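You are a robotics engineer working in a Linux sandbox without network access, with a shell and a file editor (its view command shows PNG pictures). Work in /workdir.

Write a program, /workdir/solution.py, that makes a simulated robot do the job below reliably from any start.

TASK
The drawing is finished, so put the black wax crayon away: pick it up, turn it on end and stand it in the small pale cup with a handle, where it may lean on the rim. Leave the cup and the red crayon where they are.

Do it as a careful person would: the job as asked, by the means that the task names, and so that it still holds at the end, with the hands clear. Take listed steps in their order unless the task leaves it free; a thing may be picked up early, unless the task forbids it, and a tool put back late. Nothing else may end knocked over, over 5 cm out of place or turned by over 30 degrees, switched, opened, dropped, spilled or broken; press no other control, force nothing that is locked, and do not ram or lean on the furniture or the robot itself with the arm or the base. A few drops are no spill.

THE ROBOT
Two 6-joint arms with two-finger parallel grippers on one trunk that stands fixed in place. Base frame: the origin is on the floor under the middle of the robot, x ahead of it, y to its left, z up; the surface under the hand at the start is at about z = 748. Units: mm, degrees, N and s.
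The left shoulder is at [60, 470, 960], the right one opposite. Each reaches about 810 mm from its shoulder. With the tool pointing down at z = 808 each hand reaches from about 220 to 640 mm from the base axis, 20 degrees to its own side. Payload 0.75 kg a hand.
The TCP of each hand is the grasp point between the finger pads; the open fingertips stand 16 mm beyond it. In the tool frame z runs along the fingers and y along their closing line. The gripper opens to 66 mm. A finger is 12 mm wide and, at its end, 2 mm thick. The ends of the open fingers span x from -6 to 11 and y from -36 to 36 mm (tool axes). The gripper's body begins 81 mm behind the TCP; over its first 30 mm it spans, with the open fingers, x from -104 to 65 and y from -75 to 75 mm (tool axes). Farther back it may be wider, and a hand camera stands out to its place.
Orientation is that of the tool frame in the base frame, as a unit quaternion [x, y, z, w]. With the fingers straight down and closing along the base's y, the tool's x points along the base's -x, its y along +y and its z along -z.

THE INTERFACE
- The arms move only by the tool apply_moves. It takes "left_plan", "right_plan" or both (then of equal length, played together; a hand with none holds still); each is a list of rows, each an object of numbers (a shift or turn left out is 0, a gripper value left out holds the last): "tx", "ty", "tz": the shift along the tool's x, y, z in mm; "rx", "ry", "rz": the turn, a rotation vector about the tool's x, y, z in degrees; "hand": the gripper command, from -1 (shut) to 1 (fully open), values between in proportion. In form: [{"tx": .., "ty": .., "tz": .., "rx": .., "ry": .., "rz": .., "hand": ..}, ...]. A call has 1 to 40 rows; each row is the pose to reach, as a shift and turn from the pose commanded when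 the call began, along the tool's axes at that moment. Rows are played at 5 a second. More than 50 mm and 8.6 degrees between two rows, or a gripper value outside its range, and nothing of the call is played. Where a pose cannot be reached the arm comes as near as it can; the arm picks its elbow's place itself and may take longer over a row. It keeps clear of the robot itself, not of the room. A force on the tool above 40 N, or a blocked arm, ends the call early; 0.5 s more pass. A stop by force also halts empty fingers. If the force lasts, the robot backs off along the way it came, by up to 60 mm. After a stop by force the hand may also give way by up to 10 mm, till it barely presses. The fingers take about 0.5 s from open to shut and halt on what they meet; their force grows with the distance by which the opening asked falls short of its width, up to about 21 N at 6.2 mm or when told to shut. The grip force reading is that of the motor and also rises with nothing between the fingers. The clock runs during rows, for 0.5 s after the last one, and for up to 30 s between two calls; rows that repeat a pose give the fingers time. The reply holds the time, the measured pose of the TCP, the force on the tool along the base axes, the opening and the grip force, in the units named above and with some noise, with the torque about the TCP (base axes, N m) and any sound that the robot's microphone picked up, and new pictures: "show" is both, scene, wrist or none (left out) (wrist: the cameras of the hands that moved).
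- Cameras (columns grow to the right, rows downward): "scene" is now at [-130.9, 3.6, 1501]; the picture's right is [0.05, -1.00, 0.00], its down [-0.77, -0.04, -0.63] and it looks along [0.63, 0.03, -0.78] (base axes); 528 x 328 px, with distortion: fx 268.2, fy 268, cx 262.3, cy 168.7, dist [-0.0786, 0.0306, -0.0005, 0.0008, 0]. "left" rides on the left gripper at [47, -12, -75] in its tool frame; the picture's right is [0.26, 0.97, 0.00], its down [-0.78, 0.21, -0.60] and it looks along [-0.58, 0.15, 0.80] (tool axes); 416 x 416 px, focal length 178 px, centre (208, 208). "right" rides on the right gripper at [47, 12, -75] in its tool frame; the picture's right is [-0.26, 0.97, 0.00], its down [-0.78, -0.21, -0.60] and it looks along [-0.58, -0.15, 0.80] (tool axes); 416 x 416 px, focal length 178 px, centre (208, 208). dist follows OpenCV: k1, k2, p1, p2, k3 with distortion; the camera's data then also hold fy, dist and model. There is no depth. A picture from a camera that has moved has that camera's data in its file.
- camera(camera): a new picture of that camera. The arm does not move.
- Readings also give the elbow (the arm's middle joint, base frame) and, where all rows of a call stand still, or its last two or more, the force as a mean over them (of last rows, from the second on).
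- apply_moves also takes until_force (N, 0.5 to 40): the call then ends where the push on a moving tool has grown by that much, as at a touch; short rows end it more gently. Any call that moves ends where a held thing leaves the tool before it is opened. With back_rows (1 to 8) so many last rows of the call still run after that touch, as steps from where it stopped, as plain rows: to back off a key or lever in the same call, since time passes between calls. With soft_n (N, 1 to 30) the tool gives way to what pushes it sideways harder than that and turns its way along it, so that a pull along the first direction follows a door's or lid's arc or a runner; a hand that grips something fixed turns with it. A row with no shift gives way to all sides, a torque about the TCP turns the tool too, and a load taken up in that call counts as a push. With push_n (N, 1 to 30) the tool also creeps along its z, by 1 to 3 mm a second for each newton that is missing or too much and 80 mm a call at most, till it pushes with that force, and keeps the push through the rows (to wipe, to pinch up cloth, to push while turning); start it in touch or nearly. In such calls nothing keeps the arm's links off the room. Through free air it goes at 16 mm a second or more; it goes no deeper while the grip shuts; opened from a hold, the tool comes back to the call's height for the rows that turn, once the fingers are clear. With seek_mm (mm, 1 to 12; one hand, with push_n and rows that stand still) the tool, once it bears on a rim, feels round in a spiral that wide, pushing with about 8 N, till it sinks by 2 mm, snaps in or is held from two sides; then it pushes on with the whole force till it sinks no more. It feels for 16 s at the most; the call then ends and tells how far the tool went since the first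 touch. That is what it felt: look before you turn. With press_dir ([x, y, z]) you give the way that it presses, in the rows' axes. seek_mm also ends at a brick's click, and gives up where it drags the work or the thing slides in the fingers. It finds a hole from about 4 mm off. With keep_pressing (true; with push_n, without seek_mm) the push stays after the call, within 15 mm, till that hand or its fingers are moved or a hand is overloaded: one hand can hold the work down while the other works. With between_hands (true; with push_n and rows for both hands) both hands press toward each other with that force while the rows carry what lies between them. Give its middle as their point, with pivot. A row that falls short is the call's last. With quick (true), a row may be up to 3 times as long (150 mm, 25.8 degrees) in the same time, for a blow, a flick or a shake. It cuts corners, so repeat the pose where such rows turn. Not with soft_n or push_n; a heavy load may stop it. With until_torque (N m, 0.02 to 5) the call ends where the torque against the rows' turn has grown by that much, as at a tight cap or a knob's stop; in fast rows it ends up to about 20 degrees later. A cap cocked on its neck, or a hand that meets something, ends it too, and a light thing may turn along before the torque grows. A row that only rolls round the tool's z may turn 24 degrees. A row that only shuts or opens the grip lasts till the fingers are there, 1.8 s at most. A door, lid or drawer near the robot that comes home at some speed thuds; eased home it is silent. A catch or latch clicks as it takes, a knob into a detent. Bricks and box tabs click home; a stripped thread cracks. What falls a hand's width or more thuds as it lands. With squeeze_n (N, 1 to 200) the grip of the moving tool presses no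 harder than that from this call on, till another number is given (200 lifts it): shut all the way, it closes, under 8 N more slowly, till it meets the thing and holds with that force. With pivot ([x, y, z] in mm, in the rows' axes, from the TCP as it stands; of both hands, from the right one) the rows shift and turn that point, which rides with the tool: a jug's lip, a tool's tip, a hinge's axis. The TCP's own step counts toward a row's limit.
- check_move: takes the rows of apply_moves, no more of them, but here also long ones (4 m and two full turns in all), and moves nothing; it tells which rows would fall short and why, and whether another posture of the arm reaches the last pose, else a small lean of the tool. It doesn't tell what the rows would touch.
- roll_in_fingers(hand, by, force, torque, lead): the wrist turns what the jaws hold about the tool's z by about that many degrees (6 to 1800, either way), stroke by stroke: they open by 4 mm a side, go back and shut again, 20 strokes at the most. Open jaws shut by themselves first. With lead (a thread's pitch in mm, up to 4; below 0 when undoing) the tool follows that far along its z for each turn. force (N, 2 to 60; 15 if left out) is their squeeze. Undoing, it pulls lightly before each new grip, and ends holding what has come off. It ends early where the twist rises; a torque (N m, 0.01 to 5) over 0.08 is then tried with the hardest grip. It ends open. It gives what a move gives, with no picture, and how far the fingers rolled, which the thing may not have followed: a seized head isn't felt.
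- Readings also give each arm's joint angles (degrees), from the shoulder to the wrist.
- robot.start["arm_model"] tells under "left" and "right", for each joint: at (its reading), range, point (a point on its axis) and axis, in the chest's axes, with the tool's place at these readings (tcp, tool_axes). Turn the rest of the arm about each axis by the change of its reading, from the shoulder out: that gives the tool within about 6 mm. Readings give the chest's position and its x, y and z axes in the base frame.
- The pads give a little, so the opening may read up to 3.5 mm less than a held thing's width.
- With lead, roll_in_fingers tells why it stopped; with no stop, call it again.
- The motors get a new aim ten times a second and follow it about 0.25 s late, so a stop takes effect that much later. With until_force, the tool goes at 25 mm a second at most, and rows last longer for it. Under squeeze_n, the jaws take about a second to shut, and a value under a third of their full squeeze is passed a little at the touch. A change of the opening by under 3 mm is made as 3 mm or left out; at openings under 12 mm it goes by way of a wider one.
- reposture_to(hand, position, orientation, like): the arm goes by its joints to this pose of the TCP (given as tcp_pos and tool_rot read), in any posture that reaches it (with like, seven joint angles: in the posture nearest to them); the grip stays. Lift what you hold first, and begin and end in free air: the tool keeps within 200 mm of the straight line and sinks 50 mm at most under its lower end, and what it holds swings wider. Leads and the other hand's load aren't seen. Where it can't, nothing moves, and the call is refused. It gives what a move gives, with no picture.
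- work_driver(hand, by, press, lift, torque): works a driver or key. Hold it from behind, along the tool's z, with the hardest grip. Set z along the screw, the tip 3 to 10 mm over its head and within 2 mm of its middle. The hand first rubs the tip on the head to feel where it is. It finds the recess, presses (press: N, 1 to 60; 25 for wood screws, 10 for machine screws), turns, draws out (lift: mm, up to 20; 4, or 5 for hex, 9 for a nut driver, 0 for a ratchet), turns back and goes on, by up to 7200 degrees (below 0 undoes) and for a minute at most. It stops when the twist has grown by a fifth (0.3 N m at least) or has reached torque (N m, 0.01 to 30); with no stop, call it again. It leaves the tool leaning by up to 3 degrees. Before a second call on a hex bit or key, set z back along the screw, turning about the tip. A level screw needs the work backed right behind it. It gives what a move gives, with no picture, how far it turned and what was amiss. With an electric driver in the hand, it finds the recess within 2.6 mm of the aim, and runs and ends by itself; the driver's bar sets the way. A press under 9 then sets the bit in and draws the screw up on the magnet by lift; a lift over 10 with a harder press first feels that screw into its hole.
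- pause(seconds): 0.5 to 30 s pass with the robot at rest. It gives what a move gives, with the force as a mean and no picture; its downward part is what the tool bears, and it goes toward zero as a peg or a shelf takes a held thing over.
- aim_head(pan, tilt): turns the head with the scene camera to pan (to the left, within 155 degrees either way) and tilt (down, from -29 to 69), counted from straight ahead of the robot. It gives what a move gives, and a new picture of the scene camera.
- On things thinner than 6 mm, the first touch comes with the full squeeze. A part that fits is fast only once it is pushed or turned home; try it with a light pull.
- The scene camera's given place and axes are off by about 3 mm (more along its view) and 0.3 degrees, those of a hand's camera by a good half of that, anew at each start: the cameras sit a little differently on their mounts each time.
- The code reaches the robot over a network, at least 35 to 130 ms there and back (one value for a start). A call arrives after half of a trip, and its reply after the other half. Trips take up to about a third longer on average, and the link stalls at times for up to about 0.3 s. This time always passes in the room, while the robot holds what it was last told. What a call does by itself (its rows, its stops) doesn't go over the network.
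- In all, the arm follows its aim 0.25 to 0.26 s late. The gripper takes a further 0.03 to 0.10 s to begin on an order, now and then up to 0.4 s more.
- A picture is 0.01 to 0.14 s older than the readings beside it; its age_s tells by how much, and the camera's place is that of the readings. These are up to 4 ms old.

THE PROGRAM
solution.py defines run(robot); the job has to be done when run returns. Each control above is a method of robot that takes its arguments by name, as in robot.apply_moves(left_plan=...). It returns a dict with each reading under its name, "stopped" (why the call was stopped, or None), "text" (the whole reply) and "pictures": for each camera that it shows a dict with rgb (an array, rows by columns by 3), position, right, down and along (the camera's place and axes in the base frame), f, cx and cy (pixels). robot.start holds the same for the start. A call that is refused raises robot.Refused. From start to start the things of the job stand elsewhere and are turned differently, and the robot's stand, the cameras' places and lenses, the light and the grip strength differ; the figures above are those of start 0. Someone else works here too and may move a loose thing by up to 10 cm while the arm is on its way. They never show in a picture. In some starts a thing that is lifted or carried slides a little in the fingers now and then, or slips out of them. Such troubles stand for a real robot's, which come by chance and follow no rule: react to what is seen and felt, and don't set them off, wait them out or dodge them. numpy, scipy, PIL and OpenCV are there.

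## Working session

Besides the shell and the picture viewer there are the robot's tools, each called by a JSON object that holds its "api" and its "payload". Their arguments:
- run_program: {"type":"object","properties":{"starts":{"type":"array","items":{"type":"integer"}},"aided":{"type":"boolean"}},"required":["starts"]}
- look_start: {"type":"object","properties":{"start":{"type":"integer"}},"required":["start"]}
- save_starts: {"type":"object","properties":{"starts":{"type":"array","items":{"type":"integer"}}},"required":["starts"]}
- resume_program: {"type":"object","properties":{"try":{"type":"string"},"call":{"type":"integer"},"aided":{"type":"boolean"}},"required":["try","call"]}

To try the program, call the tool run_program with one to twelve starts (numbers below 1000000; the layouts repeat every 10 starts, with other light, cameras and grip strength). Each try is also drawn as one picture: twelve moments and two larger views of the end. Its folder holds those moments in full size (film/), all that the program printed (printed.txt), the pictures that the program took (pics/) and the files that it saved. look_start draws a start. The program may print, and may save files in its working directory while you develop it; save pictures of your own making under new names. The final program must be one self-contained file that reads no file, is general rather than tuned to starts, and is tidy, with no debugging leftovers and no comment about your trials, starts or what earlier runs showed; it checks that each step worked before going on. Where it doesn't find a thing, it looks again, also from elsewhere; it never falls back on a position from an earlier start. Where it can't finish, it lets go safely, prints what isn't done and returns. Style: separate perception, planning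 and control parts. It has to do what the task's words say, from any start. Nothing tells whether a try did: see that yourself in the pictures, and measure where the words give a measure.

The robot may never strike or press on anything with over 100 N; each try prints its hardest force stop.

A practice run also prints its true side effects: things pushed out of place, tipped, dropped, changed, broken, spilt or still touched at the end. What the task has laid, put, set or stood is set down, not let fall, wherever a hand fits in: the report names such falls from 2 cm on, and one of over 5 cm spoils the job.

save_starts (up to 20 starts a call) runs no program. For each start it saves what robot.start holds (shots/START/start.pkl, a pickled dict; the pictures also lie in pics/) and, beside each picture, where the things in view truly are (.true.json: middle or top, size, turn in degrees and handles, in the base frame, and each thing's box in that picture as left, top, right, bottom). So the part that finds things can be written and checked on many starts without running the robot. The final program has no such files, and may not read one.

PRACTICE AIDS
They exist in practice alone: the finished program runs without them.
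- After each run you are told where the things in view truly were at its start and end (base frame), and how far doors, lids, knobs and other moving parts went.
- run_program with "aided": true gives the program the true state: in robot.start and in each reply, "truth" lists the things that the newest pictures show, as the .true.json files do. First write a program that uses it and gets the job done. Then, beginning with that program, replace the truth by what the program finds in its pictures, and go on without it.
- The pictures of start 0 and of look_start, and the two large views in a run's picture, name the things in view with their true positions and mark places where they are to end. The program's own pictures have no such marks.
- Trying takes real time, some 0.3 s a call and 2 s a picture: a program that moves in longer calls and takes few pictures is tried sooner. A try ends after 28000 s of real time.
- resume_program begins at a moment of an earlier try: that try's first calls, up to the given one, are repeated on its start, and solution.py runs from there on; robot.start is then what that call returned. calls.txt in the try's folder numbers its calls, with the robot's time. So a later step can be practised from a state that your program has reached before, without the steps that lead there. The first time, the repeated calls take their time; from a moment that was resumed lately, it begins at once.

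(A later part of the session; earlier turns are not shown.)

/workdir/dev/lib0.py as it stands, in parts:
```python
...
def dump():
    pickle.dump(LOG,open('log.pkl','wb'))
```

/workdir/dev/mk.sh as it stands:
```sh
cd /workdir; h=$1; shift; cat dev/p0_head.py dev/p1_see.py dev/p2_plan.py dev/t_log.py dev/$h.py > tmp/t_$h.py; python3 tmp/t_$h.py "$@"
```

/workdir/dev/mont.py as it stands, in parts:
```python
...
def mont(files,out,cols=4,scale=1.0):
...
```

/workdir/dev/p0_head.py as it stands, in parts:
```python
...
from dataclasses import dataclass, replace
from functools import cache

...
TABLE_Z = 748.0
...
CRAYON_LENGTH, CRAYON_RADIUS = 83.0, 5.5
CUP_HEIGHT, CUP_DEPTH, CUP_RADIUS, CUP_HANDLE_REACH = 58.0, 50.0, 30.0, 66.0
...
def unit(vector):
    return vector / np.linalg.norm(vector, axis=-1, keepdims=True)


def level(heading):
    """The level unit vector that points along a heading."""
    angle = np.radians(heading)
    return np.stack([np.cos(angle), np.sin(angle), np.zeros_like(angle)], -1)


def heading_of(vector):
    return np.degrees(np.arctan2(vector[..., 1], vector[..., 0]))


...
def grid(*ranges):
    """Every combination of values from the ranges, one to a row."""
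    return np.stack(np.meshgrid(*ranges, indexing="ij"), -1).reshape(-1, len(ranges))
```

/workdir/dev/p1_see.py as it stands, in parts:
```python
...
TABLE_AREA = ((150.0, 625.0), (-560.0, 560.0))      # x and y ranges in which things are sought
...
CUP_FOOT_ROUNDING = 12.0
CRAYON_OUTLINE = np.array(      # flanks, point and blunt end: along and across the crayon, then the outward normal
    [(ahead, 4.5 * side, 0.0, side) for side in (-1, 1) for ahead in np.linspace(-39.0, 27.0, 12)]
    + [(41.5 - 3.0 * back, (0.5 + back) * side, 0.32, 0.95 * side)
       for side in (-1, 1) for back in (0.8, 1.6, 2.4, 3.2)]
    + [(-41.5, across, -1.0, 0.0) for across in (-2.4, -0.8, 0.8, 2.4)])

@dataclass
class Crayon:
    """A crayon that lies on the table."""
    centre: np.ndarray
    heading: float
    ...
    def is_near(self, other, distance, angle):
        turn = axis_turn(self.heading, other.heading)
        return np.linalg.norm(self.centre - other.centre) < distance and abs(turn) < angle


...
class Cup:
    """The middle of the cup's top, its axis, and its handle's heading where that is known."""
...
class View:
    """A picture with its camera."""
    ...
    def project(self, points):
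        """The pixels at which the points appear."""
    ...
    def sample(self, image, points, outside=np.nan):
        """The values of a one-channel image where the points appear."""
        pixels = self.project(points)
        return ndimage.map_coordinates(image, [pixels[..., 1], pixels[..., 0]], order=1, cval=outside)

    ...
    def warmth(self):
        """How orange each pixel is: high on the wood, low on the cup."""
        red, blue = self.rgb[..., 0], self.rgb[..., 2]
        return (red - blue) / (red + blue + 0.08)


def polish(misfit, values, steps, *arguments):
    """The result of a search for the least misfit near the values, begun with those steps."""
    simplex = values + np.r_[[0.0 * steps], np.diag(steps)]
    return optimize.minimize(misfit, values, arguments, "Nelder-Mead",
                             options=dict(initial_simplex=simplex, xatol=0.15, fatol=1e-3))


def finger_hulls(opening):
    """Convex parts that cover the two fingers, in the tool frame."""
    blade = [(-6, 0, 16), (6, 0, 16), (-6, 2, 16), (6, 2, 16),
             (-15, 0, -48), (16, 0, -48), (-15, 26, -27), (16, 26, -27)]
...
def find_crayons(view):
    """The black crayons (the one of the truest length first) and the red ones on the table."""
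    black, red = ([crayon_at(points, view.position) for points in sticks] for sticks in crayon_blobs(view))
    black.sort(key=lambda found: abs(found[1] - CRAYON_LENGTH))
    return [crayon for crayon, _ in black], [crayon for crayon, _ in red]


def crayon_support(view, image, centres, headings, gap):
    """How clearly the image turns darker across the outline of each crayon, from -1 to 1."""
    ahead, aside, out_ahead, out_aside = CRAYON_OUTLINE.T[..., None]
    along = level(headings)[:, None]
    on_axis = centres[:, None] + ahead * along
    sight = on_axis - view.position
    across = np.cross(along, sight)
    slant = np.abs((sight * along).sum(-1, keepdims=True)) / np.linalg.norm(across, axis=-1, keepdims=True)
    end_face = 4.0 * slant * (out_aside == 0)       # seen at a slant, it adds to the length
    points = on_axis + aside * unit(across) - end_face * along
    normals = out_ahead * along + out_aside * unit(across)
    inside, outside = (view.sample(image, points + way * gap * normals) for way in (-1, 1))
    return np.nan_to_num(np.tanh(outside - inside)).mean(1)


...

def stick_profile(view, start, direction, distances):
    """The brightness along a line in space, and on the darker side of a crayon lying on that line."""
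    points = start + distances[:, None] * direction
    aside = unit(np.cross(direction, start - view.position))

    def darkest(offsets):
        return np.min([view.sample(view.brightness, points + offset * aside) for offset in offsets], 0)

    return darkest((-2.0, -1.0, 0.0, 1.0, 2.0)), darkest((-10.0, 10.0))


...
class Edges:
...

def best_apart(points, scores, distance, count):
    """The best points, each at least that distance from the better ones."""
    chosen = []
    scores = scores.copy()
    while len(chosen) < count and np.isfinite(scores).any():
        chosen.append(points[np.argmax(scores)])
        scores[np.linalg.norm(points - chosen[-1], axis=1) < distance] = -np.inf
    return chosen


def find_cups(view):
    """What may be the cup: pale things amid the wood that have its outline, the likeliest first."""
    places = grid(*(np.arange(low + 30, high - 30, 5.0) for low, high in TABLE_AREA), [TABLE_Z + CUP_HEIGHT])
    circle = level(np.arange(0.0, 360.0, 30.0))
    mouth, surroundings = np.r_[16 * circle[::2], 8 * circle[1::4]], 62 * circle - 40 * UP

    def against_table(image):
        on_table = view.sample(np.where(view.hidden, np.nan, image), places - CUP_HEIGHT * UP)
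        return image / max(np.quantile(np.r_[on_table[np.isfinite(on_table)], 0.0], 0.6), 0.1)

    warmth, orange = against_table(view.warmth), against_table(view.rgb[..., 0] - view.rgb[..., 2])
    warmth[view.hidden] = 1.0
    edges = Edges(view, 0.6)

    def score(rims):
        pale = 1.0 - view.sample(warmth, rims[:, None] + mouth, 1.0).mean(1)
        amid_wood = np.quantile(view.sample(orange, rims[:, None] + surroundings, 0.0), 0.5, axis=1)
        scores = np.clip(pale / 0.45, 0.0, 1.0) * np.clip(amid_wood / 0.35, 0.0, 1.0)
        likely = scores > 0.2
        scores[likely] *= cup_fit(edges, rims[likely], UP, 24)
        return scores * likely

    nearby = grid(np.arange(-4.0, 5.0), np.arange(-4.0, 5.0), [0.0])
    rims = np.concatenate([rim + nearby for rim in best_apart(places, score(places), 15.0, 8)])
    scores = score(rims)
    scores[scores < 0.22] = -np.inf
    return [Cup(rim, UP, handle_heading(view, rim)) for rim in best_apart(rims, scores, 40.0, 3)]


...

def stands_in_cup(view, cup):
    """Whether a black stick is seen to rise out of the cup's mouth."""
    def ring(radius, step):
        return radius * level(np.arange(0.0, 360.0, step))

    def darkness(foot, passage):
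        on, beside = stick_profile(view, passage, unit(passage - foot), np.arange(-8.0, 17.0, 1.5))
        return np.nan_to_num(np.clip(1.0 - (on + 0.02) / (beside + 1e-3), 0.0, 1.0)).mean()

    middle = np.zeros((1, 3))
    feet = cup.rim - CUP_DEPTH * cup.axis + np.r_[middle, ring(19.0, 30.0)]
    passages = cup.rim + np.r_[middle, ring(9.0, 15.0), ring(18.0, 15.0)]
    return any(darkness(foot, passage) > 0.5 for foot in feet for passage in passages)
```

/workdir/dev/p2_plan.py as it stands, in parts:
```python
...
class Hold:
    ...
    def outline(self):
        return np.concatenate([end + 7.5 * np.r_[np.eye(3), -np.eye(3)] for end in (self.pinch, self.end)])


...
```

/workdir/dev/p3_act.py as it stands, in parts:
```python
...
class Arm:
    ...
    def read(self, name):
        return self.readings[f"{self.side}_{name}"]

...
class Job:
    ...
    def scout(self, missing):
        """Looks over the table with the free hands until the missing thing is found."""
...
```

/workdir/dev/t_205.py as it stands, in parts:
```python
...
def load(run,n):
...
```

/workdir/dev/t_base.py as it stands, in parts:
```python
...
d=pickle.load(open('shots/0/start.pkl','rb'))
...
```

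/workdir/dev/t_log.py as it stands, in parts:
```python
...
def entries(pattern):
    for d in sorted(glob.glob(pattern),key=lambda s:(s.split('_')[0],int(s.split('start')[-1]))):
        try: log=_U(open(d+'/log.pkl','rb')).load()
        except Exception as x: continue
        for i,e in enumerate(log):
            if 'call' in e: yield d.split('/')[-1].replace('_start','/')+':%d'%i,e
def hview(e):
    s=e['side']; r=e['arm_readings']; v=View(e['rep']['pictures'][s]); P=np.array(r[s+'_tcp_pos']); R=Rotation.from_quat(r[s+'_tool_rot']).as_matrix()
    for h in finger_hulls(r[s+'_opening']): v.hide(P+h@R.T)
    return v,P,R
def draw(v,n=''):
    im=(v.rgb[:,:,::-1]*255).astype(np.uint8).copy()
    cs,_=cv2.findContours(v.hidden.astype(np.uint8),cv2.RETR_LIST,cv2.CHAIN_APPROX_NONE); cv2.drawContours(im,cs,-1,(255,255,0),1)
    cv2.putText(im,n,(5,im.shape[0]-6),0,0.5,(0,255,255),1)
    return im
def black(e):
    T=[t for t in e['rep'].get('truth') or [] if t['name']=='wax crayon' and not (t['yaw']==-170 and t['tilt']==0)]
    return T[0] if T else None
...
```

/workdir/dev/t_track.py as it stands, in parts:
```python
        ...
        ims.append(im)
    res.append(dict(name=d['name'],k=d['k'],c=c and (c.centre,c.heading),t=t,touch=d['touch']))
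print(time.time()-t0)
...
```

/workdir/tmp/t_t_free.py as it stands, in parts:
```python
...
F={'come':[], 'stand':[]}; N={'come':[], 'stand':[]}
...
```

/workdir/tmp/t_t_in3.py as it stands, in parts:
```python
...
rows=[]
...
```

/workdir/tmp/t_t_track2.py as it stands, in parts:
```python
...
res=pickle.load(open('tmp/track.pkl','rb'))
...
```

View /workdir/tmp/m.png

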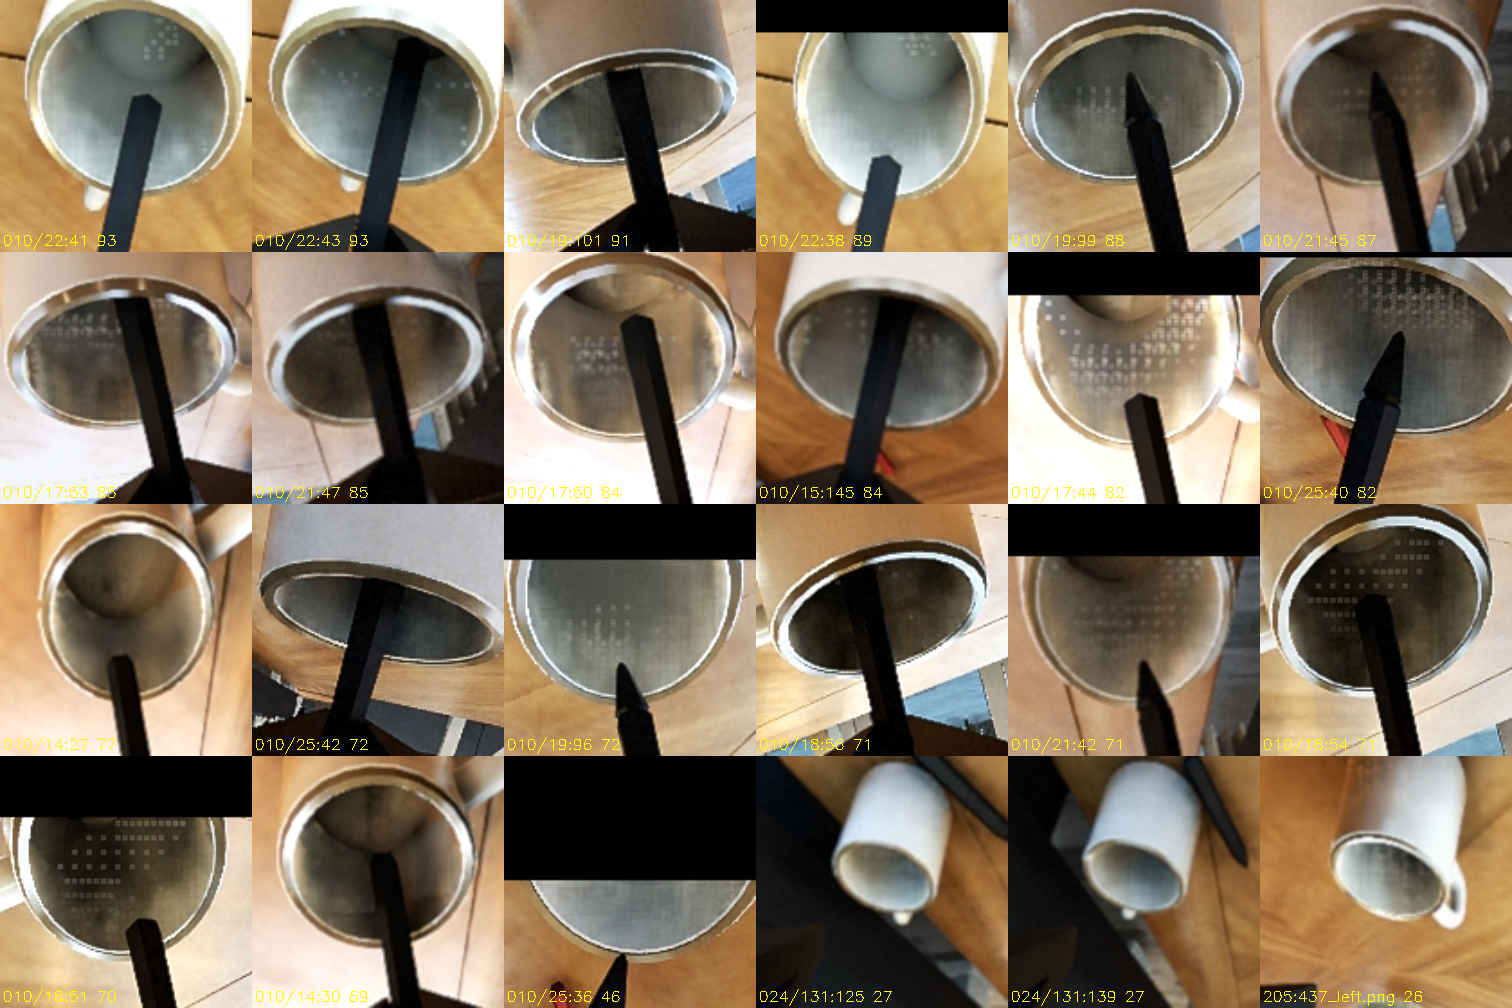

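```bash
cd /workdir; cp dev/p1_see.py dev/p1_see_v028.py; cp dev/p2_plan.py dev/p2_plan_v028.py; cp dev/p3_act.py dev/p3_act_v028.py; python3 - <<'E'
s=open('dev/p1_see.py').read()
# View: lightness and darkening
s=s.replace('''        return (red - blue) / (red + blue + 0.08)
''','''        return (red - blue) / (red + blue + 0.08)

    @cached_property
    def lightness(self):
        """On a log scale: low on the black crayon, also where it shines; higher on the wood and the cup."""
        tint = cv2.GaussianBlur(self.rgb[..., 0] - 0.6 * self.rgb[..., 2], (0, 0), 0.7)
        return np.where(self.hidden, np.nan, np.log(np.maximum(tint, 0.0) + 0.03))

    def darkening(self, points, outward):
        """How clearly the picture turns darker across each outline, from -1 to 1."""
        inside, outside = (self.sample(self.lightness, points + way * outward) for way in (-1, 1))
        return np.nan_to_num(np.tanh(outside - inside)).mean(-1)
''')
a=s.index('def crayon_support('); b=s.index('def stick_profile(')
s=s[:a]+'''def crayon_fit(view, centres, headings, gap):
    """How well the view bears out each lying crayon, by what it shows that far inside and outside the outline."""
    ahead, aside, out_ahead, out_aside = CRAYON_OUTLINE.T[..., None]
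    along = level(headings)[:, None]
    on_axis = centres[:, None] + ahead * along
    sight = on_axis - view.position
    across = np.cross(along, sight)
    slant = np.abs((sight * along).sum(-1, keepdims=True)) / np.linalg.norm(across, axis=-1, keepdims=True)
    end_face = 4.0 * slant * (out_aside == 0)       # seen at a slant, it adds to the length
    return view.darkening(on_axis + aside * unit(across) - end_face * along,
                          gap * (out_ahead * along + out_aside * unit(across)))


def track_crayon(view, guess, reach, turn):
    """The black crayon within that reach and turn of a guess, as a hand's camera sees it, or None."""
    sight = guess.centre - view.position
    pixel = np.linalg.norm(sight) / view.focal[0]
    frame = np.array([level(guess.heading), level(guess.heading + 90.0), unit(sight)])

    def placed(values):
        return guess.centre + values[..., :3] @ frame, guess.heading + values[..., 3]

    def misfit(values, gap):
        centres, headings = placed(values[None])
        off_table = (centres[0, 2] - TABLE_Z - CRAYON_RADIUS) / 10.0
        return 0.03 * off_table ** 2 - crayon_fit(view, centres, headings, gap)[0]

    fits = []
    for way in (0.0, 180.0):
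        tries = grid(np.arange(-reach, reach + 1.0, 6.0), np.arange(-reach, reach + 1.0, 2.5), [0.0],
                     way + np.arange(-turn, turn + 1.0, 3.0))
        values = tries[np.argmax(crayon_fit(view, *placed(tries), 3.5))]
        for gap, size in ((3.0, 3.0), (1.2 * pixel, 1.5)):
            fit = polish(misfit, values, size * np.array([1.0, 0.5, 2.0, 0.7]), gap)
            values = fit.x
        fits.append(fit)
    values = min(fits, key=lambda fit: fit.fun).x
    crayon = Crayon(*placed(values))
    DEBUG['fit'] = crayon_fit(view, *placed(values[None]), max(2.5, 1.8 * pixel))[0]
    clear = crayon_fit(view, *placed(values[None]), max(2.5, 1.8 * pixel))[0] > 0.6
    return crayon if clear and crayon.is_near(guess, reach, turn) else None


def seek_crayon(view):
    """What may be the black crayon in a hand's view of the table, also where it touches something dark."""
    places = grid(*(np.arange(low, high, 4.0) for low, high in TABLE_AREA), [TABLE_Z + CRAYON_RADIUS])
    dip = view.darkening(places[:, None] + ring(8.0, 30.0), ring(8.0, 30.0))
    tries = grid(np.argsort(-dip)[:200], np.arange(0, 180, 6))
    centres, headings = places[tries[:, 0]], tries[:, 1].astype(float)
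    scores = crayon_fit(view, centres, headings, 4.0)
    guesses = (Crayon(row[:3], row[3]) for row in best_apart(np.c_[centres, headings], scores, 40.0, 3))
    return list(filter(None, (track_crayon(view, guess, 24.0, 9.0) for guess in guesses)))


'''+s[b:]
a=s.index('def stands_in_cup(')
s=s[:a]+'''def stands_in_cup(view, cup):
    """Whether both flanks of a black stick are seen to rise out of the cup's mouth."""
    feet = cup.rim - CUP_DEPTH * cup.axis + np.r_[ring(0.0, 360.0), ring(19.0, 30.0)]
    passages = cup.rim + np.concatenate([ring(radius, 6.0) for radius in (2.0, 6.0, 10.5, 15.0, 19.5)])[:, None]
    along = unit(passages - feet)[..., None, :]
    on_axis = passages[..., None, :] + np.arange(-8.0, 17.0, 3.0)[:, None] * along
    across = unit(np.cross(along, on_axis - view.position))
    flanks = [view.darkening(on_axis + 4.5 * side * across, 2.0 * side * across) for side in (-1, 1)]
    DEBUG['in'] = np.minimum(*flanks).max()
    return bool(np.minimum(*flanks).max() > 0.4)
'''
# best_apart moves up
a=s.index('def best_apart('); b=s.index('def find_cups(')
blk=s[a:b]; s=s[:a]+s[b:]; s=s.replace('def polish(',blk+'def polish(')
open('dev/p1_see.py','w').write(s)
s=open('dev/p0_head.py').read()
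s=s.replace('from functools import cache','from functools import cache, cached_property')
s=s.replace('''def heading_of(''','''def ring(radius, step):
    """Points on a level circle round the origin, that many degrees apart."""
    return radius * level(np.arange(0.0, 360.0, step))


def heading_of(''')
open('dev/p0_head.py','w').write(s)
E
echo "DEBUG={}" >> dev/t_log.py
cat > dev/t_in4.py <<'E'
D=pickle.load(open('tmp/incup.pkl','rb')); rows=[]; t0=time.time()
for n,tag,inside,vd,cd in D:
    if 'look<steer' in tag or n.startswith('010') and not inside: continue
    v=View.__new__(View); v.__dict__.update(vd); v.rgb=v.rgb.astype(np.float32)/255; stands_in_cup(v,Cup(**cd)); rows.append((DEBUG['in'],n,inside))
rows.sort(); print([r for r in rows if r[2]][:6]); print([r for r in rows if not r[2]][-6:],(time.time()-t0)/len(rows))
E
cat > dev/t_seek.py <<'E'
exec(open('dev/t_205.py').read().split("if sys.argv")[0])
import os,hashlib
V=[]; seen=set()
for n,e in entries('runs/0[12]*'):
    if e['call']=='camera' and 'scout' in e['tag'] and e['rep'].get('truth') is not None:
        t=black(e); key=(n.split(':')[0],e['side'],tuple(np.round(e['aim'])),t and tuple(t['centre']))
        if key in seen: continue
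        seen.add(key); V.append((n,hview(e)[0],t and t['centre']))
for f in '031_left 037_left 041_left 044_left 052_right 058_right 062_right 065_right'.split(): V.append(('205:'+f,load('028_start205',f),[198,104,754]))
pickle.dump([(n,v.__dict__,t) for n,v,t in V],open('tmp/scout.pkl','wb'))
E
cat > dev/t_seek2.py <<'E'
ims=[]; t0=time.time(); D=pickle.load(open('tmp/scout.pkl','rb'))
_tc=track_crayon; fits=[]
def track_crayon(*a):
    r=_tc(*a); fits.append(round(DEBUG['fit']*100)); return r
for n,vd,t in D:
    v=View.__new__(View); v.__dict__.update(vd); fits.clear()
    new=seek_crayon(v); old=find_crayons(v)[0]
    hit=lambda cs:[t is not None and np.linalg.norm(c.centre-t)<45 for c in cs]
    print(n,t,'new',hit(new),[c.centre for c in new[:1]],'old',hit(old),fits)
    if (t is not None and t[2]>700 and not any(hit(new))) or not all(hit(new)):
        im=draw(v,n)
        for c in new: a,b=(tuple(v.project(p).round().astype(int).tolist()) for p in c.ends); cv2.line(im,a,b,(0,255,0),1)
        if t is not None: cv2.circle(im,tuple(v.project(np.array(t)).round().astype(int).tolist()),30,(0,0,255),1)
        ims.append(im)
print((time.time()-t0)/len(D)); mont(ims[:16],'tmp/m.png',4)
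E
sh dev/mk.sh t_in4 & sh dev/mk.sh t_seek; wait; sh dev/mk.sh t_seek2
```

```text
[(np.float32(0.50452477), '012/39:59', True), (np.float32(0.5700412), '011/24:54', True), (np.float32(0.5985015), '024/129:59', True), (np.float32(0.60794854), '024/125:203', True), (np.float32(0.62221754), '021/45:42', True), (np.float32(0.6274861), '020/105:51', True)]
[(np.float32(0.22700503), '026/131:7', np.False_), (np.float32(0.24301703), '024/131:61', np.False_), (np.float32(0.25997365), '024/131:208', np.False_), (np.float32(0.26255015), '205:437_left.png', False), (np.float32(0.27185363), '024/131:139', np.False_), (np.float32(0.27756402), '024/131:125', np.False_)] 0.03576062581478021
010/13:34 [273.0, -154.0, 754.0] new [] [] old [] [36, 35, 35]
010/13:37 [273.0, -154.0, 754.0] new [] [] old [] [37, 36, 36]
010/13:40 [273.0, -154.0, 754.0] new [] [] old [] [45, 45, 47]
010/13:43 [273.0, -154.0, 754.0] new [] [] old [] [40, 37, 37]
010/13:48 [273.0, -154.0, 754.0] new [] [] old [] [52, 43, 36]
010/13:51 [273.0, -154.0, 754.0] new [np.True_] [array([ 263.1, -141.4,  753. ])] old [np.True_] [88, 31, 22]
010/13:54 [273.0, -154.0, 754.0] new [np.True_] [array([ 255.3, -158.4,  758.1])] old [np.True_] [92, 93, 92]
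010/13:57 [273.0, -154.0, 754.0] new [] [] old [] [50, 47, 44]
010/15:34 [337.0, 185.0, 754.0] new [] [] old [] [35, 35, 35]
010/15:37 [337.0, 185.0, 754.0] new [np.True_] [array([332.5, 180. , 747.2])] old [np.True_] [83, 83, 38]
010/15:40 [337.0, 185.0, 754.0] new [np.True_] [array([329. , 179.9, 750.2])] old [np.True_] [88, 88, 34]
010/15:43 [337.0, 185.0, 754.0] new [np.True_] [array([333.4, 167.9, 754.5])] old [np.True_] [92, 93, 39]
010/15:48 [337.0, 185.0, 754.0] new [np.False_] [array([ 510.4, -207.2,  752.6])] old [] [63, 60, 51]
010/15:51 [337.0, 185.0, 754.0] new [np.False_, np.False_] [array([510.5, -30.6, 754. ])] old [] [64, 63, 64]
010/15:54 [337.0, 185.0, 754.0] new [] [] old [] [20, 13, 17]
010/15:57 [337.0, 185.0, 754.0] new [] [] old [] [23, 12, 5]
010/20:34 [301.0, -27.0, 753.0] new [] [] old [] [31, 30, 30]
010/20:37 [301.0, -27.0, 753.0] new [] [] old [] [33, 32, 31]
010/20:40 [301.0, -27.0, 753.0] new [] [] old [] [54, 45, 52]
010/20:43 [301.0, -27.0, 753.0] new [] [] old [] [24, 25, 24]
010/20:48 [301.0, -27.0, 753.0] new [] [] old [] [48, 43, 47]
010/20:51 [301.0, -27.0, 753.0] new [np.True_, np.False_] [array([302.1, -39.9, 746.2])] old [np.True_] [80, 60, 59]
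010/20:54 [301.0, -27.0, 753.0] new [np.True_] [array([307.8, -30.2, 745.5])] old [np.True_] [85, 85, 85]
010/20:57 [301.0, -27.0, 753.0] new [] [] old [] [32, 32, 32]
010/26:25 [269.0, -49.0, 753.0] new [] [] old [] [52, 54, 52]
010/26:28 [269.0, -49.0, 753.0] new [] [] old [] [52, 49, 38]
010/26:31 [269.0, -49.0, 753.0] new [np.False_, np.False_] [array([369.4, 419.3, 756.3])] old [] [66, 66, 66]
010/26:34 [269.0, -49.0, 753.0] new [] [] old [] [48, 48, 48]
010/26:39 [269.0, -49.0, 753.0] new [] [] old [] [47, 36, 41]
010/26:42 [269.0, -49.0, 753.0] new [np.True_] [array([267.2, -42.6, 749.3])] old [] [87, 45, 43]
010/26:45 [269.0, -49.0, 753.0] new [] [] old [] [60, 59, 20]
010/26:48 [269.0, -49.0, 753.0] new [] [] old [] [29, 42, 15]
011/13:24 [228.0, -122.0, 754.0] new [np.True_] [array([ 220.7, -110.5,  750.5])] old [np.True_] [87, 87, 51]
013/44:42 [321.0, -20.0, 754.0] new [np.True_] [array([318.5, -21.3, 751.8])] old [np.True_] [84, 84, 42]
017/62:8 [457.0, 60.0, 753.0] new [np.True_] [array([456.9,  53.1, 749.2])] old [] [84, 47, 39]
017/62:13 [457.0, 60.0, 753.0] new [np.True_] [array([450.5,  67.3, 750. ])] old [] [62, 43, 61]
017/62:16 [457.0, 60.0, 753.0] new [] [] old [] [41, 29, 29]
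017/62:49 [296.0, -436.0, 973.0] new [] [] old [] [48, 40, 37]
017/62:54 [297.0, -436.0, 974.0] new [] [] old [] [41, 39, 9]
017/62:57 [297.0, -436.0, 974.0] new [] [] old [] [41, 31, 31]
017/62:60 [297.0, -436.0, 974.0] new [] [] old [] [15, 15, 15]
017/62:67 [297.0, -436.0, 975.0] new [] [] old [] [47, 40, 39]
017/62:72 [297.0, -436.0, 975.0] new [] [] old [] [43, 44, 12]
017/62:75 [297.0, -436.0, 975.0] new [] [] old [] [37, 29, 29]
017/62:78 [297.0, -436.0, 975.0] new [] [] old [] [15, 13, 14]
017/62:195 [295.0, -435.0, 975.0] new [] [] old [np.False_] [48, 42, 38]
017/62:200 [296.0, -435.0, 976.0] new [] [] old [] [41, 38, 9]
017/62:203 [296.0, -435.0, 976.0] new [] [] old [] [42, 27, 43]
017/62:206 [296.0, -435.0, 976.0] new [] [] old [] [16, 14, 16]
017/62:213 [296.0, -435.0, 975.0] new [] [] old [] [52, 41, 37]
017/62:218 [296.0, -435.0, 975.0] new [] [] old [] [41, 41, 37]
017/62:221 [296.0, -435.0, 975.0] new [] [] old [] [41, 31, 31]
017/62:224 [296.0, -435.0, 975.0] new [] [] old [] [16, 13, 16]
021/44:44 [322.0, -15.0, 754.0] new [np.True_] [array([319.6, -16.4, 752.4])] old [np.True_] [85, 85, 41]
021/59:44 [295.0, 47.0, 754.0] new [] [] old [np.True_] [54, 49, 43]
021/59:49 [295.0, 47.0, 754.0] new [] [] old [] [51, 48, 46]
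021/59:52 [295.0, 47.0, 754.0] new [] [] old [] [50, 44, 37]
021/59:55 [295.0, 47.0, 754.0] new [] [] old [] [43, 41, 42]
021/59:61 [295.0, 47.0, 754.0] new [np.True_] [array([291.4,  57.4, 751.7])] old [np.True_] [88, 48, 48]
021/59:66 [295.0, 47.0, 754.0] new [] [] old [] [54, 45, 45]
021/59:69 [295.0, 47.0, 754.0] new [] [] old [] [50, 44, 46]
021/59:72 [295.0, 47.0, 754.0] new [] [] old [] [45, 41, 42]
021/59:141 [299.0, 435.0, 975.0] new [] [] old [] [45, 42, 54]
021/59:154 [298.0, 435.0, 973.0] new [] [] old [] [47, 54, 42]
021/59:170 [299.0, 435.0, 970.0] new [] [] old [] [46, 43, 43]
021/59:183 [299.0, 435.0, 966.0] new [] [] old [] [48, 46, 53]
021/59:198 [300.0, 435.0, 966.0] new [] [] old [] [47, 39, 55]
024/122:44 None new [] [] old [] [53, 45, 47]
024/122:49 None new [] [] old [] [45, 43, 48]
024/122:52 None new [] [] old [] [45, 28, 42]
024/122:55 None new [] [] old [] [19, 24, 19]
024/122:61 None new [] [] old [] [33, 32, 32]
024/122:66 None new [] [] old [] [11, 22, 4]
024/122:69 None new [] [] old [] [14, 33, 19]
024/122:72 None new [] [] old [] [33, 33, 32]
024/123:24 [219.0, -94.0, 754.0] new [np.True_] [array([214.7, -84.4, 748.5])] old [np.True_] [86, 86, 30]
024/123:69 [219.0, -94.0, 754.0] new [np.True_] [array([214.9, -80. , 747. ])] old [np.True_] [78, 80, 81]
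024/123:72 [219.0, -94.0, 754.0] new [] [] old [] [34, 32, 33]
024/123:75 [219.0, -94.0, 754.0] new [] [] old [] [29, 30, 29]
024/123:81 [219.0, -94.0, 754.0] new [] [] old [] [57, 54, 53]
024/123:86 [219.0, -94.0, 754.0] new [np.True_] [array([ 196.1, -112.4,  757.1])] old [np.True_] [82, 81, 82]
024/123:175 [219.0, -94.0, 754.0] new [np.True_] [array([ 199.1, -103.7,  753.9])] old [] [86, 86, 87]
024/123:178 [219.0, -94.0, 754.0] new [] [] old [] [23, 22, 21]
024/128:42 [400.0, 245.0, 754.0] new [np.True_, np.False_, np.False_] [array([408.5, 260.3, 748. ])] old [np.True_] [70, 64, 64]
024/131:45 [290.0, 34.0, 754.0] new [np.True_] [array([290.8,  23.9, 751.2])] old [np.True_] [79, 51, 50]
024/131:92 [290.0, 34.0, 754.0] new [np.True_] [array([276.9,  24.1, 751.2])] old [np.True_] [78, 52, 43]
024/131:95 [290.0, 34.0, 754.0] new [] [] old [] [51, 44, 51]
024/131:98 [290.0, 34.0, 754.0] new [] [] old [] [50, 45, 45]
024/131:104 [290.0, 34.0, 754.0] new [np.True_] [array([284.2,  32.4, 750.6])] old [np.True_] [78, 52, 50]
024/131:109 [290.0, 34.0, 754.0] new [] [] old [] [59, 53, 53]
024/131:112 [290.0, 34.0, 754.0] new [] [] old [] [50, 44, 49]
024/131:115 [290.0, 34.0, 754.0] new [] [] old [] [45, 42, 41]
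024/131:328 [220.0, -57.0, 754.0] new [np.True_] [array([220. , -68.5, 751.8])] old [np.True_] [86, 50, 51]
025/123:11 [219.0, -94.0, 754.0] new [np.True_] [array([214.6, -83.8, 748.9])] old [np.True_] [87, 87, 27]
026/131:13 [290.0, 34.0, 754.0] new [np.True_] [array([290.7,  24.6, 751.6])] old [np.True_] [79, 52, 51]
205:031_left [198, 104, 754] new [np.True_] [array([185.1,  89.6, 753. ])] old [] [80, 58, 50]
205:037_left [198, 104, 754] new [np.True_] [array([180.1,  95.6, 750.9])] old [] [88, 87, 88]
205:041_left [198, 104, 754] new [np.True_] [array([184.8,  86.5, 752.3])] old [] [86, 86, 87]
205:044_left [198, 104, 754] new [] [] old [] [35, 35, 30]
205:052_right [198, 104, 754] new [np.True_] [array([184.5,  83.9, 746.7])] old [] [85, 51, 49]
205:058_right [198, 104, 754] new [np.True_, np.True_] [array([205.3,  67.9, 748.5])] old [] [80, 80, 80]
205:062_right [198, 104, 754] new [] [] old [] [30, 34, 35]
205:065_right [198, 104, 754] new [] [] old [] [36, 36, 36]
0.8021633578735647
```

View /workdir/tmp/m.png

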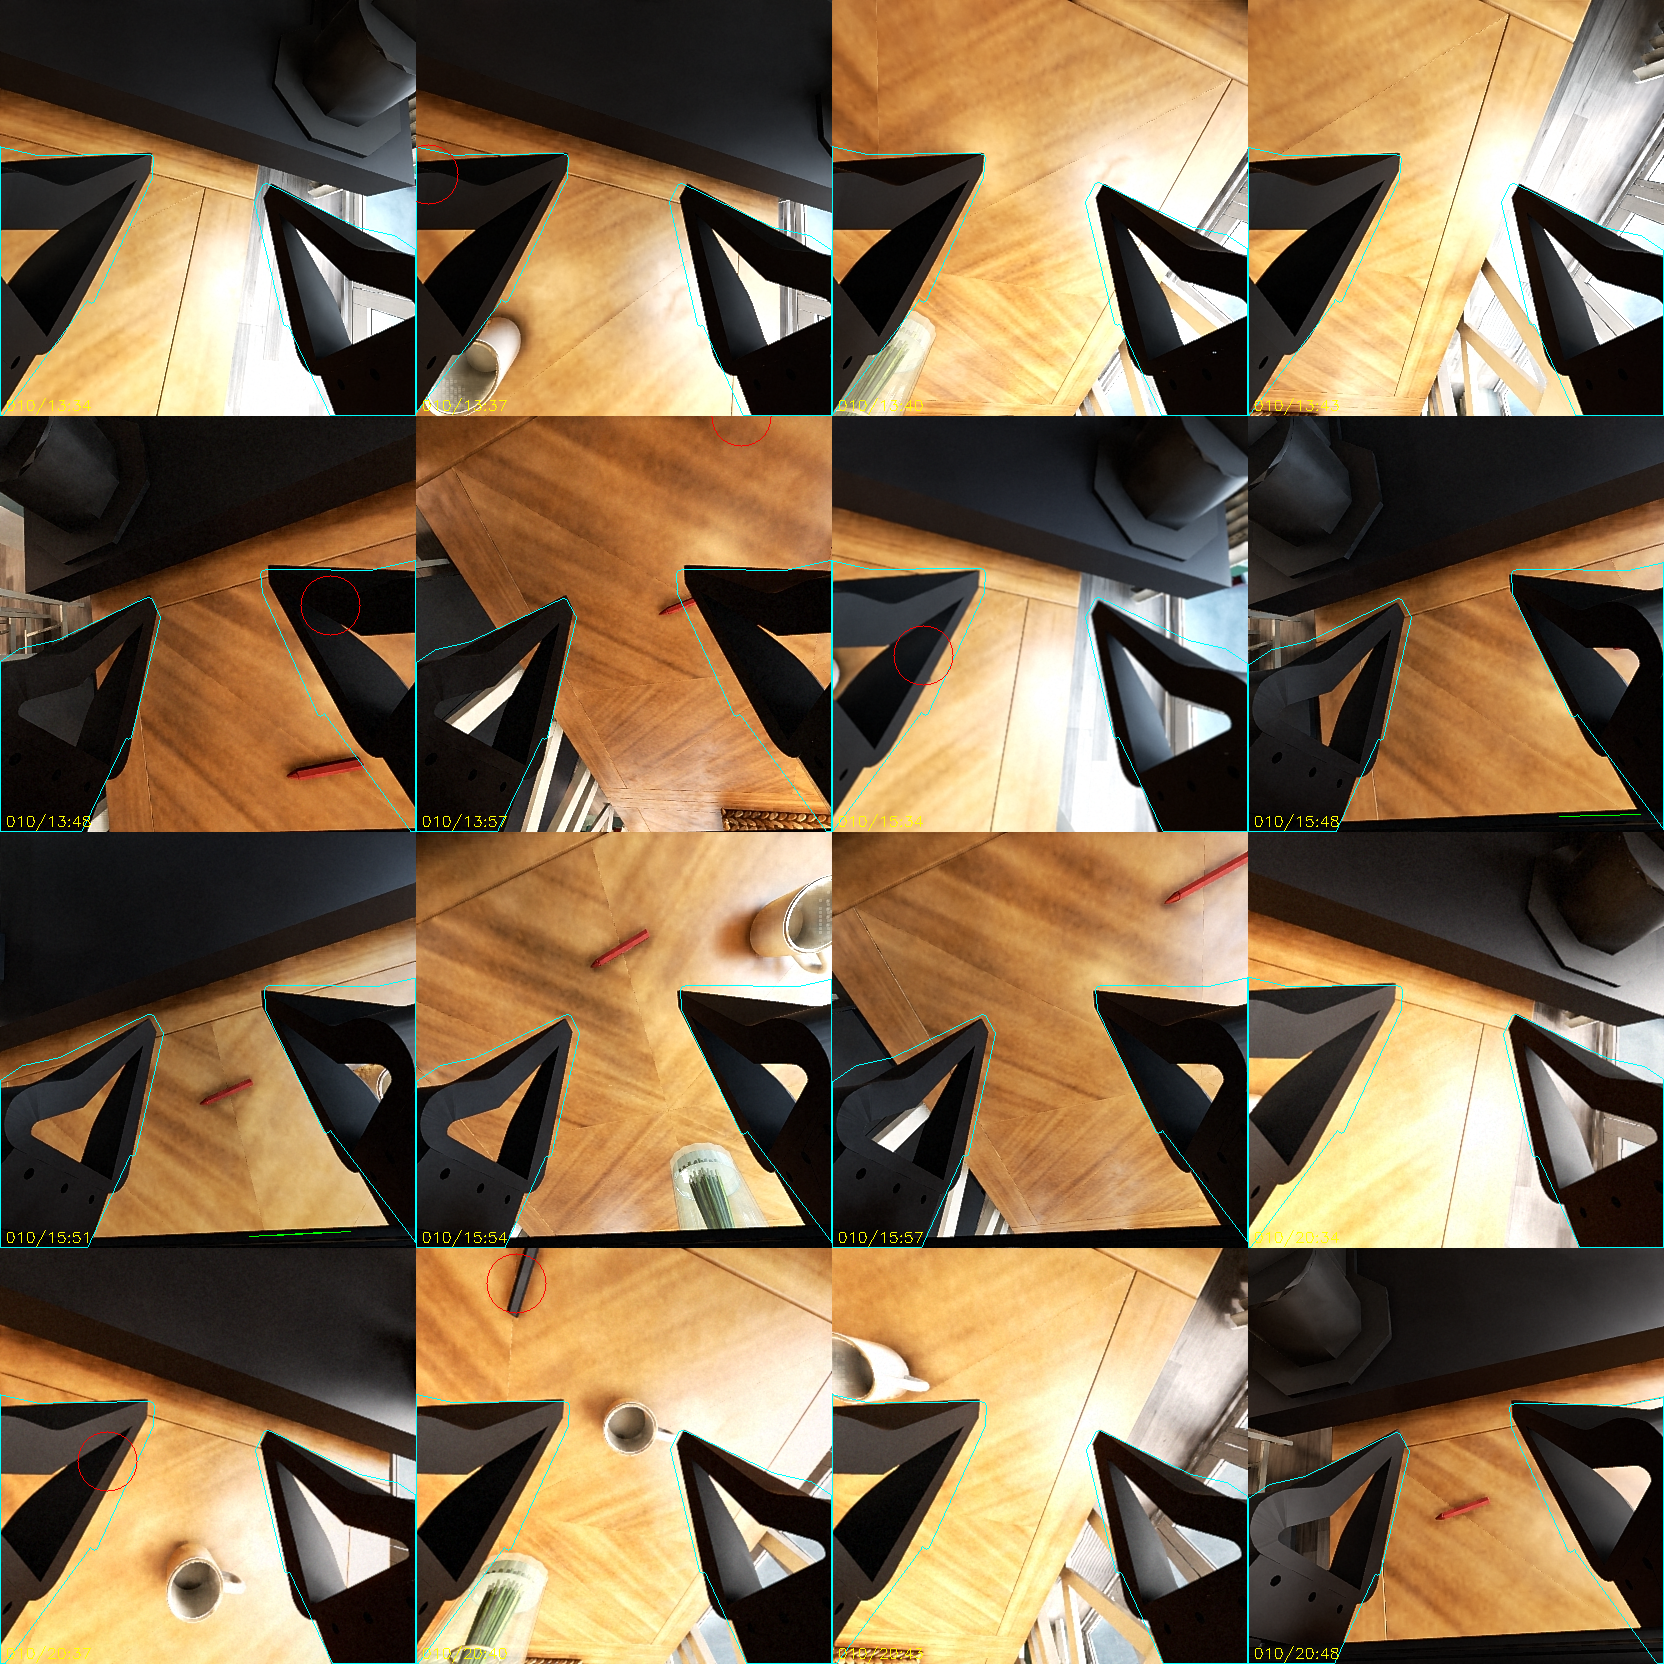

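```bash
cd /workdir; python3 - <<'E'
s=open('dev/p1_see.py').read()
a=s.index('CRAYON_OUTLINE = '); b=s.index('\n\n@dataclass\nclass Crayon')
s=s[:a]+'''CRAYON_OUTLINE = np.array(      # blunt end, flank and point on one side: along and across, then the outward normal
    [(-41.5, across, -1.0, 0.0) for across in (0.8, 2.4)]
    + [(ahead, 4.5, 0.0, 1.0) for ahead in np.linspace(-39.0, 27.0, 12)]
    + [(41.5 - 3.0 * back, 0.5 + back, 0.32, 0.95) for back in (0.8, 1.6, 2.4, 3.2)])
'''+s[b:]
s=s.replace('''    """How well the view bears out each lying crayon, by what it shows that far inside and outside the outline."""
''','''    """How well the view bears out each of the lying crayons, on its one side and on its other.

    The picture is compared that far inside and outside the outline.
    """
''')
s=s.replace('''    return view.darkening(on_axis + aside * unit(across) - end_face * along,
                          gap * (out_ahead * along + out_aside * unit(across)))
''','''    across = np.array([unit(across), -unit(across)])
    return view.darkening(on_axis + aside * across - end_face * along,
                          gap * (out_ahead * along + out_aside * across))
''')
s=s.replace("crayon_fit(view, centres, headings, gap)[0]","crayon_fit(view, centres, headings, gap).mean()")
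s=s.replace("np.argmax(crayon_fit(view, *placed(tries), 3.5))","np.argmax(crayon_fit(view, *placed(tries), 3.5).min(0))")
s=s.replace("max(2.5, 1.8 * pixel))[0]","max(2.5, 1.8 * pixel)).min()").replace(".min() > 0.6\n",".min() > 0.55\n")
s=s.replace("scores = crayon_fit(view, centres, headings, 4.0)","scores = crayon_fit(view, centres, headings, 4.0).min(0)")
s=s.replace("np.argsort(-dip)[:200]","np.argsort(-dip)[:300]")
open('dev/p1_see.py','w').write(s)
s=open('dev/t_track.py').read()
s=s.replace("    res.append(","    if ok: F.append((round(DEBUG['fit']*100),d['name']))\n    elif not there: G.append((round(DEBUG['fit']*100),d['name']))\n    res.append(").replace("ims=[]\n","ims=[]; F=[]; G=[]\n",1).replace("tmp/m.png","tmp/m2.png")+"print(sorted(F)[:12]); print(sorted(G)[-8:])\n"
open('dev/t_track.py','w').write(s)
E
sh dev/mk.sh t_track > tmp/o1.txt & sh dev/mk.sh t_seek2 | awk '{ if ($0 ~ /True|False/ || $0 ~ /\[(4[0-9]|5[0-9]),/ || NF<2) print }'; wait; cat tmp/o1.txt; cat dev/t_cover.py dev/t_base.py
```

```text
010/13:48 [273.0, -154.0, 754.0] new [] [] old [] [41, 41, 12]
010/13:51 [273.0, -154.0, 754.0] new [np.True_] [array([ 263.1, -141.4,  753.1])] old [np.True_] [87, 88, 31]
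010/13:54 [273.0, -154.0, 754.0] new [np.True_] [array([ 255.3, -158.4,  758.1])] old [np.True_] [92, 92, 92]
010/15:37 [337.0, 185.0, 754.0] new [np.True_] [array([332.5, 180. , 747.2])] old [np.True_] [83, 82, 17]
010/15:40 [337.0, 185.0, 754.0] new [np.True_] [array([329. , 179.9, 750.2])] old [np.True_] [86, 86, 86]
010/15:43 [337.0, 185.0, 754.0] new [np.True_] [array([333.4, 167.9, 754.5])] old [np.True_] [92, 92, 92]
010/15:51 [337.0, 185.0, 754.0] new [] [] old [] [41, 40, 15]
010/20:40 [301.0, -27.0, 753.0] new [] [] old [] [50, 41, 41]
010/20:51 [301.0, -27.0, 753.0] new [np.True_] [array([302.1, -39.9, 746.3])] old [np.True_] [76, 76, 76]
010/20:54 [301.0, -27.0, 753.0] new [np.True_] [array([307.8, -30.2, 745.5])] old [np.True_] [83, 82, 15]
010/26:31 [269.0, -49.0, 753.0] new [np.False_] [array([379.7, 419.3, 757.3])] old [] [49, 61, 43]
010/26:42 [269.0, -49.0, 753.0] new [np.True_] [array([267.2, -42.6, 749.3])] old [] [86, 31, 20]
010/26:45 [269.0, -49.0, 753.0] new [np.True_] [array([267.7, -41.2, 752.5])] old [] [56, 56, 12]
011/13:24 [228.0, -122.0, 754.0] new [np.True_] [array([ 220.7, -110.5,  750.5])] old [np.True_] [85, 84, 35]
013/44:42 [321.0, -20.0, 754.0] new [np.True_] [array([318.5, -21.3, 751.8])] old [np.True_] [81, 81, 33]
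017/62:8 [457.0, 60.0, 753.0] new [np.True_] [array([456.9,  53.1, 749.2])] old [] [83, 83, 38]
017/62:13 [457.0, 60.0, 753.0] new [np.True_] [array([450.5,  67.3, 750. ])] old [] [59, 60, 14]
017/62:195 [295.0, -435.0, 975.0] new [] [] old [np.False_] [37, 36, 37]
021/44:44 [322.0, -15.0, 754.0] new [np.True_] [array([319.6, -16.5, 752.4])] old [np.True_] [82, 82, 36]
021/59:44 [295.0, 47.0, 754.0] new [] [] old [np.True_] [53, 36, 34]
021/59:49 [295.0, 47.0, 754.0] new [] [] old [] [44, 25, 28]
021/59:61 [295.0, 47.0, 754.0] new [np.True_] [array([291.4,  57.4, 751.7])] old [np.True_] [86, 49, 42]
021/59:66 [295.0, 47.0, 754.0] new [] [] old [] [44, 37, 21]
021/59:141 [299.0, 435.0, 975.0] new [] [] old [] [40, 38, 33]
021/59:154 [298.0, 435.0, 973.0] new [] [] old [] [45, 44, 25]
021/59:170 [299.0, 435.0, 970.0] new [] [] old [] [43, 36, 34]
021/59:183 [299.0, 435.0, 966.0] new [] [] old [] [46, 38, 36]
021/59:198 [300.0, 435.0, 966.0] new [] [] old [] [42, 32, 35]
024/122:44 None new [] [] old [] [44, 45, 33]
024/123:24 [219.0, -94.0, 754.0] new [np.True_] [array([214.8, -84.3, 748.5])] old [np.True_] [86, 86, 86]
024/123:69 [219.0, -94.0, 754.0] new [np.True_] [array([210.8, -82.1, 744. ])] old [np.True_] [76, 77, 79]
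024/123:81 [219.0, -94.0, 754.0] new [] [] old [] [45, 45, 41]
024/123:86 [219.0, -94.0, 754.0] new [np.True_] [array([ 196. , -112.4,  757. ])] old [np.True_] [80, 79, 79]
024/123:175 [219.0, -94.0, 754.0] new [np.True_] [array([ 199. , -103.6,  753.8])] old [] [84, 84, 84]
024/128:42 [400.0, 245.0, 754.0] new [np.True_] [array([406.6, 252.9, 747.1])] old [np.True_] [69, 48, 48]
024/131:45 [290.0, 34.0, 754.0] new [np.True_] [array([290.8,  23.9, 751.2])] old [np.True_] [73, 41, 35]
024/131:92 [290.0, 34.0, 754.0] new [np.True_] [array([277. ,  24.2, 751.4])] old [np.True_] [72, 72, 72]
024/131:104 [290.0, 34.0, 754.0] new [np.True_] [array([284.2,  32.5, 750.6])] old [np.True_] [73, 74, 35]
024/131:109 [290.0, 34.0, 754.0] new [np.True_] [array([289.6,  25.6, 753.5])] old [] [56, 30, 21]
024/131:328 [220.0, -57.0, 754.0] new [np.True_] [array([220.1, -68.4, 751.9])] old [np.True_] [85, 84, 33]
025/123:11 [219.0, -94.0, 754.0] new [np.True_] [array([214.6, -83.8, 748.9])] old [np.True_] [86, 86, 86]
026/131:13 [290.0, 34.0, 754.0] new [np.True_] [array([290.7,  24.6, 751.7])] old [np.True_] [74, 45, 33]
205:031_left [198, 104, 754] new [np.True_] [array([185.1,  89.6, 753. ])] old [] [76, 49, 37]
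205:037_left [198, 104, 754] new [np.True_] [array([180.1,  95.6, 751. ])] old [] [87, 86, 87]
205:041_left [198, 104, 754] new [np.True_] [array([184.8,  86.5, 752.3])] old [] [84, 84, 84]
205:052_right [198, 104, 754] new [np.True_] [array([184.5,  83.9, 746.7])] old [] [85, 85, 85]
205:058_right [198, 104, 754] new [np.True_, np.True_] [array([205.2,  68. , 748.4])] old [] [76, 75, 75]
0.7477033138275146
013/43:10 1 guess Crayon(centre=array([301.1, -87.8, 753.7]), heading=np.float64(340.14077454859785)) got Crayon(centre=array([299.6, -83. , 756.9]), heading=np.float64(339.1165275734744)) true ([274.0, -60.0, 754.0], -22.0)
116.93855261802673
0 142 mean -2.030616828119352 sd 2.26512431653456 min [-9.3 -8.4 -7.9] max 3.8701578118320867
1 142 mean -1.0731935024461017 sd 2.2464101987525438 min [-8.4 -7.  -6.2] max 3.414869914692872
2 142 mean -0.4399444736423601 sd 2.402729640924956 min [-7.9 -6.6 -6. ] max 4.9307165955906385
[(66, '010/15:17'), (66, '010/15:23'), (66, '010/15:69'), (69, '024/131:52'), (70, '024/131:73'), (71, '021/59:84'), (71, '024/131:50'), (72, '010/15:63'), (72, '010/17:17'), (72, '010/20:108'), (72, '024/131:71'), (74, '010/20:155')]
[(16, '011/26:10'), (67, '021/52:8'), (82, '020/104:10'), (85, '013/43:10'), (86, '011/14:10'), (86, '024/134:10'), (90, '024/123:10'), (92, '013/52:10')]
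import json
st=pickle.load(open('shots/0/start.pkl','rb'))
K={s:Kinematics(st['arm_model'][s],np.array(st['chest position'])) for s in ('left','right')}
def cam(side,pose):
    R=pose.axes; m=1 if side=='right' else -1
    pic=dict(rgb=np.zeros((416,416,3)),position=pose.position+R@np.array([47,12*m,-75.]),right=R@unit(np.array([-.26*m,.97,0])),down=R@unit(np.array([-.78,-.21*m,-.6])),along=R@unit(np.array([-.58,-.15*m,.8])),f=178,cx=208,cy=208)
    v=View(pic)
    for h in finger_hulls(66): v.hide(pose.position+h@R.T,8)
    return v
rng=np.random.default_rng(0); N=4000
C=np.c_[rng.uniform(165,570,N),rng.uniform(-380,330,N),np.full(N,753.5)]; H=rng.uniform(0,180,N)
W=np.where(C[:,0]<250,5.,1.)*np.exp(-(C[:,1]/260)**2)
Pts=C[:,None]+np.linspace(-48,48,5)[None,:,None]*level(H)[:,None]
def sees(side,pose):
    v=cam(side,pose); ok=(v.sample(v.hidden.astype(np.float32),Pts,1.)<.5)&((Pts-v.position)@v.axes[2]>10)
    px=v.project(Pts); ok&=(px>10).all(-1)&(px<405).all(-1)
    t=(790-Pts[...,2])/(v.position[2]-Pts[...,2]); ok&=Pts[...,0]+t*(v.position[0]-Pts[...,0])>180
    return ok.all(1)&(np.linalg.norm(C-v.position,axis=1)<1.55*(v.position[2]-753))
def mirror(side,c):
    m=1 if side=='left' else -1
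    return Pose(np.array([c[0],m*c[1],c[2]]),m*c[3],c[4])
lay=Layout(None,None,[])
cands=[]
for c in grid((280,320,360,400,450,500),(-60,0,60,120,180,240,300),(930,),(0,45,90,135,180,-135,-90,-45),(0,15,30,50)).astype(float):
    if Planner(K['left'],lay).strain([mirror('left',c)]*2,66,room=60)<0.5: cands.append(c)
print(len(cands))
S=np.array([[sees(s,mirror(s,c)) for s in K] for c in cands]).sum(1)
def val(cnt): return (W*np.array([0,1,1.25])[np.minimum(cnt,2)]).sum()
old=sum(sees(s,p).astype(int) for s in K for p in scouting_poses(K[s].shoulder)); print('old',(W*(old>0)).sum()/W.sum())
ch=[]
for k in range(6):
    ch.append(0)
    for it in range(3):
        for j in range(len(ch))[::-1]:
            base=sum((S[i] for a,i in enumerate(ch) if a!=j),np.zeros(N,int)); ch[j]=int(np.argmax([val(base+s) for s in S]))
    cnt=sum(S[i] for i in ch); print(k+1,round((W*(cnt>0)).sum()/W.sum(),3),round((W*(cnt>1)).sum()/W.sum(),3),[tuple(int(x) for x in cands[i]) for i in ch])
import pickle,json,time,sys,collections
np.set_printoptions(precision=0,suppress=True,linewidth=200)
def truth_layout(things):
    cr=[t for t in things if t['name']=='wax crayon']
    top=[t for t in things if t['name']=='espresso cup' and 'top' in t][0]
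    cs=[Crayon(np.array(t['centre']),t['yaw']-90.) for t in cr]
    return Layout(Cup(np.array([*top['top'][:2],806.]),UP,top['yaw']),cs[0],cs[1:])
d=pickle.load(open('shots/0/start.pkl','rb'))
K={s:Kinematics(d['arm_model'][s],np.array(d['chest position'])) for s in ('left','right')}
LAY=[truth_layout(json.load(open(f'shots/{s}/pics/000_scene.true.json'))['things']) for s in range(10)]
```

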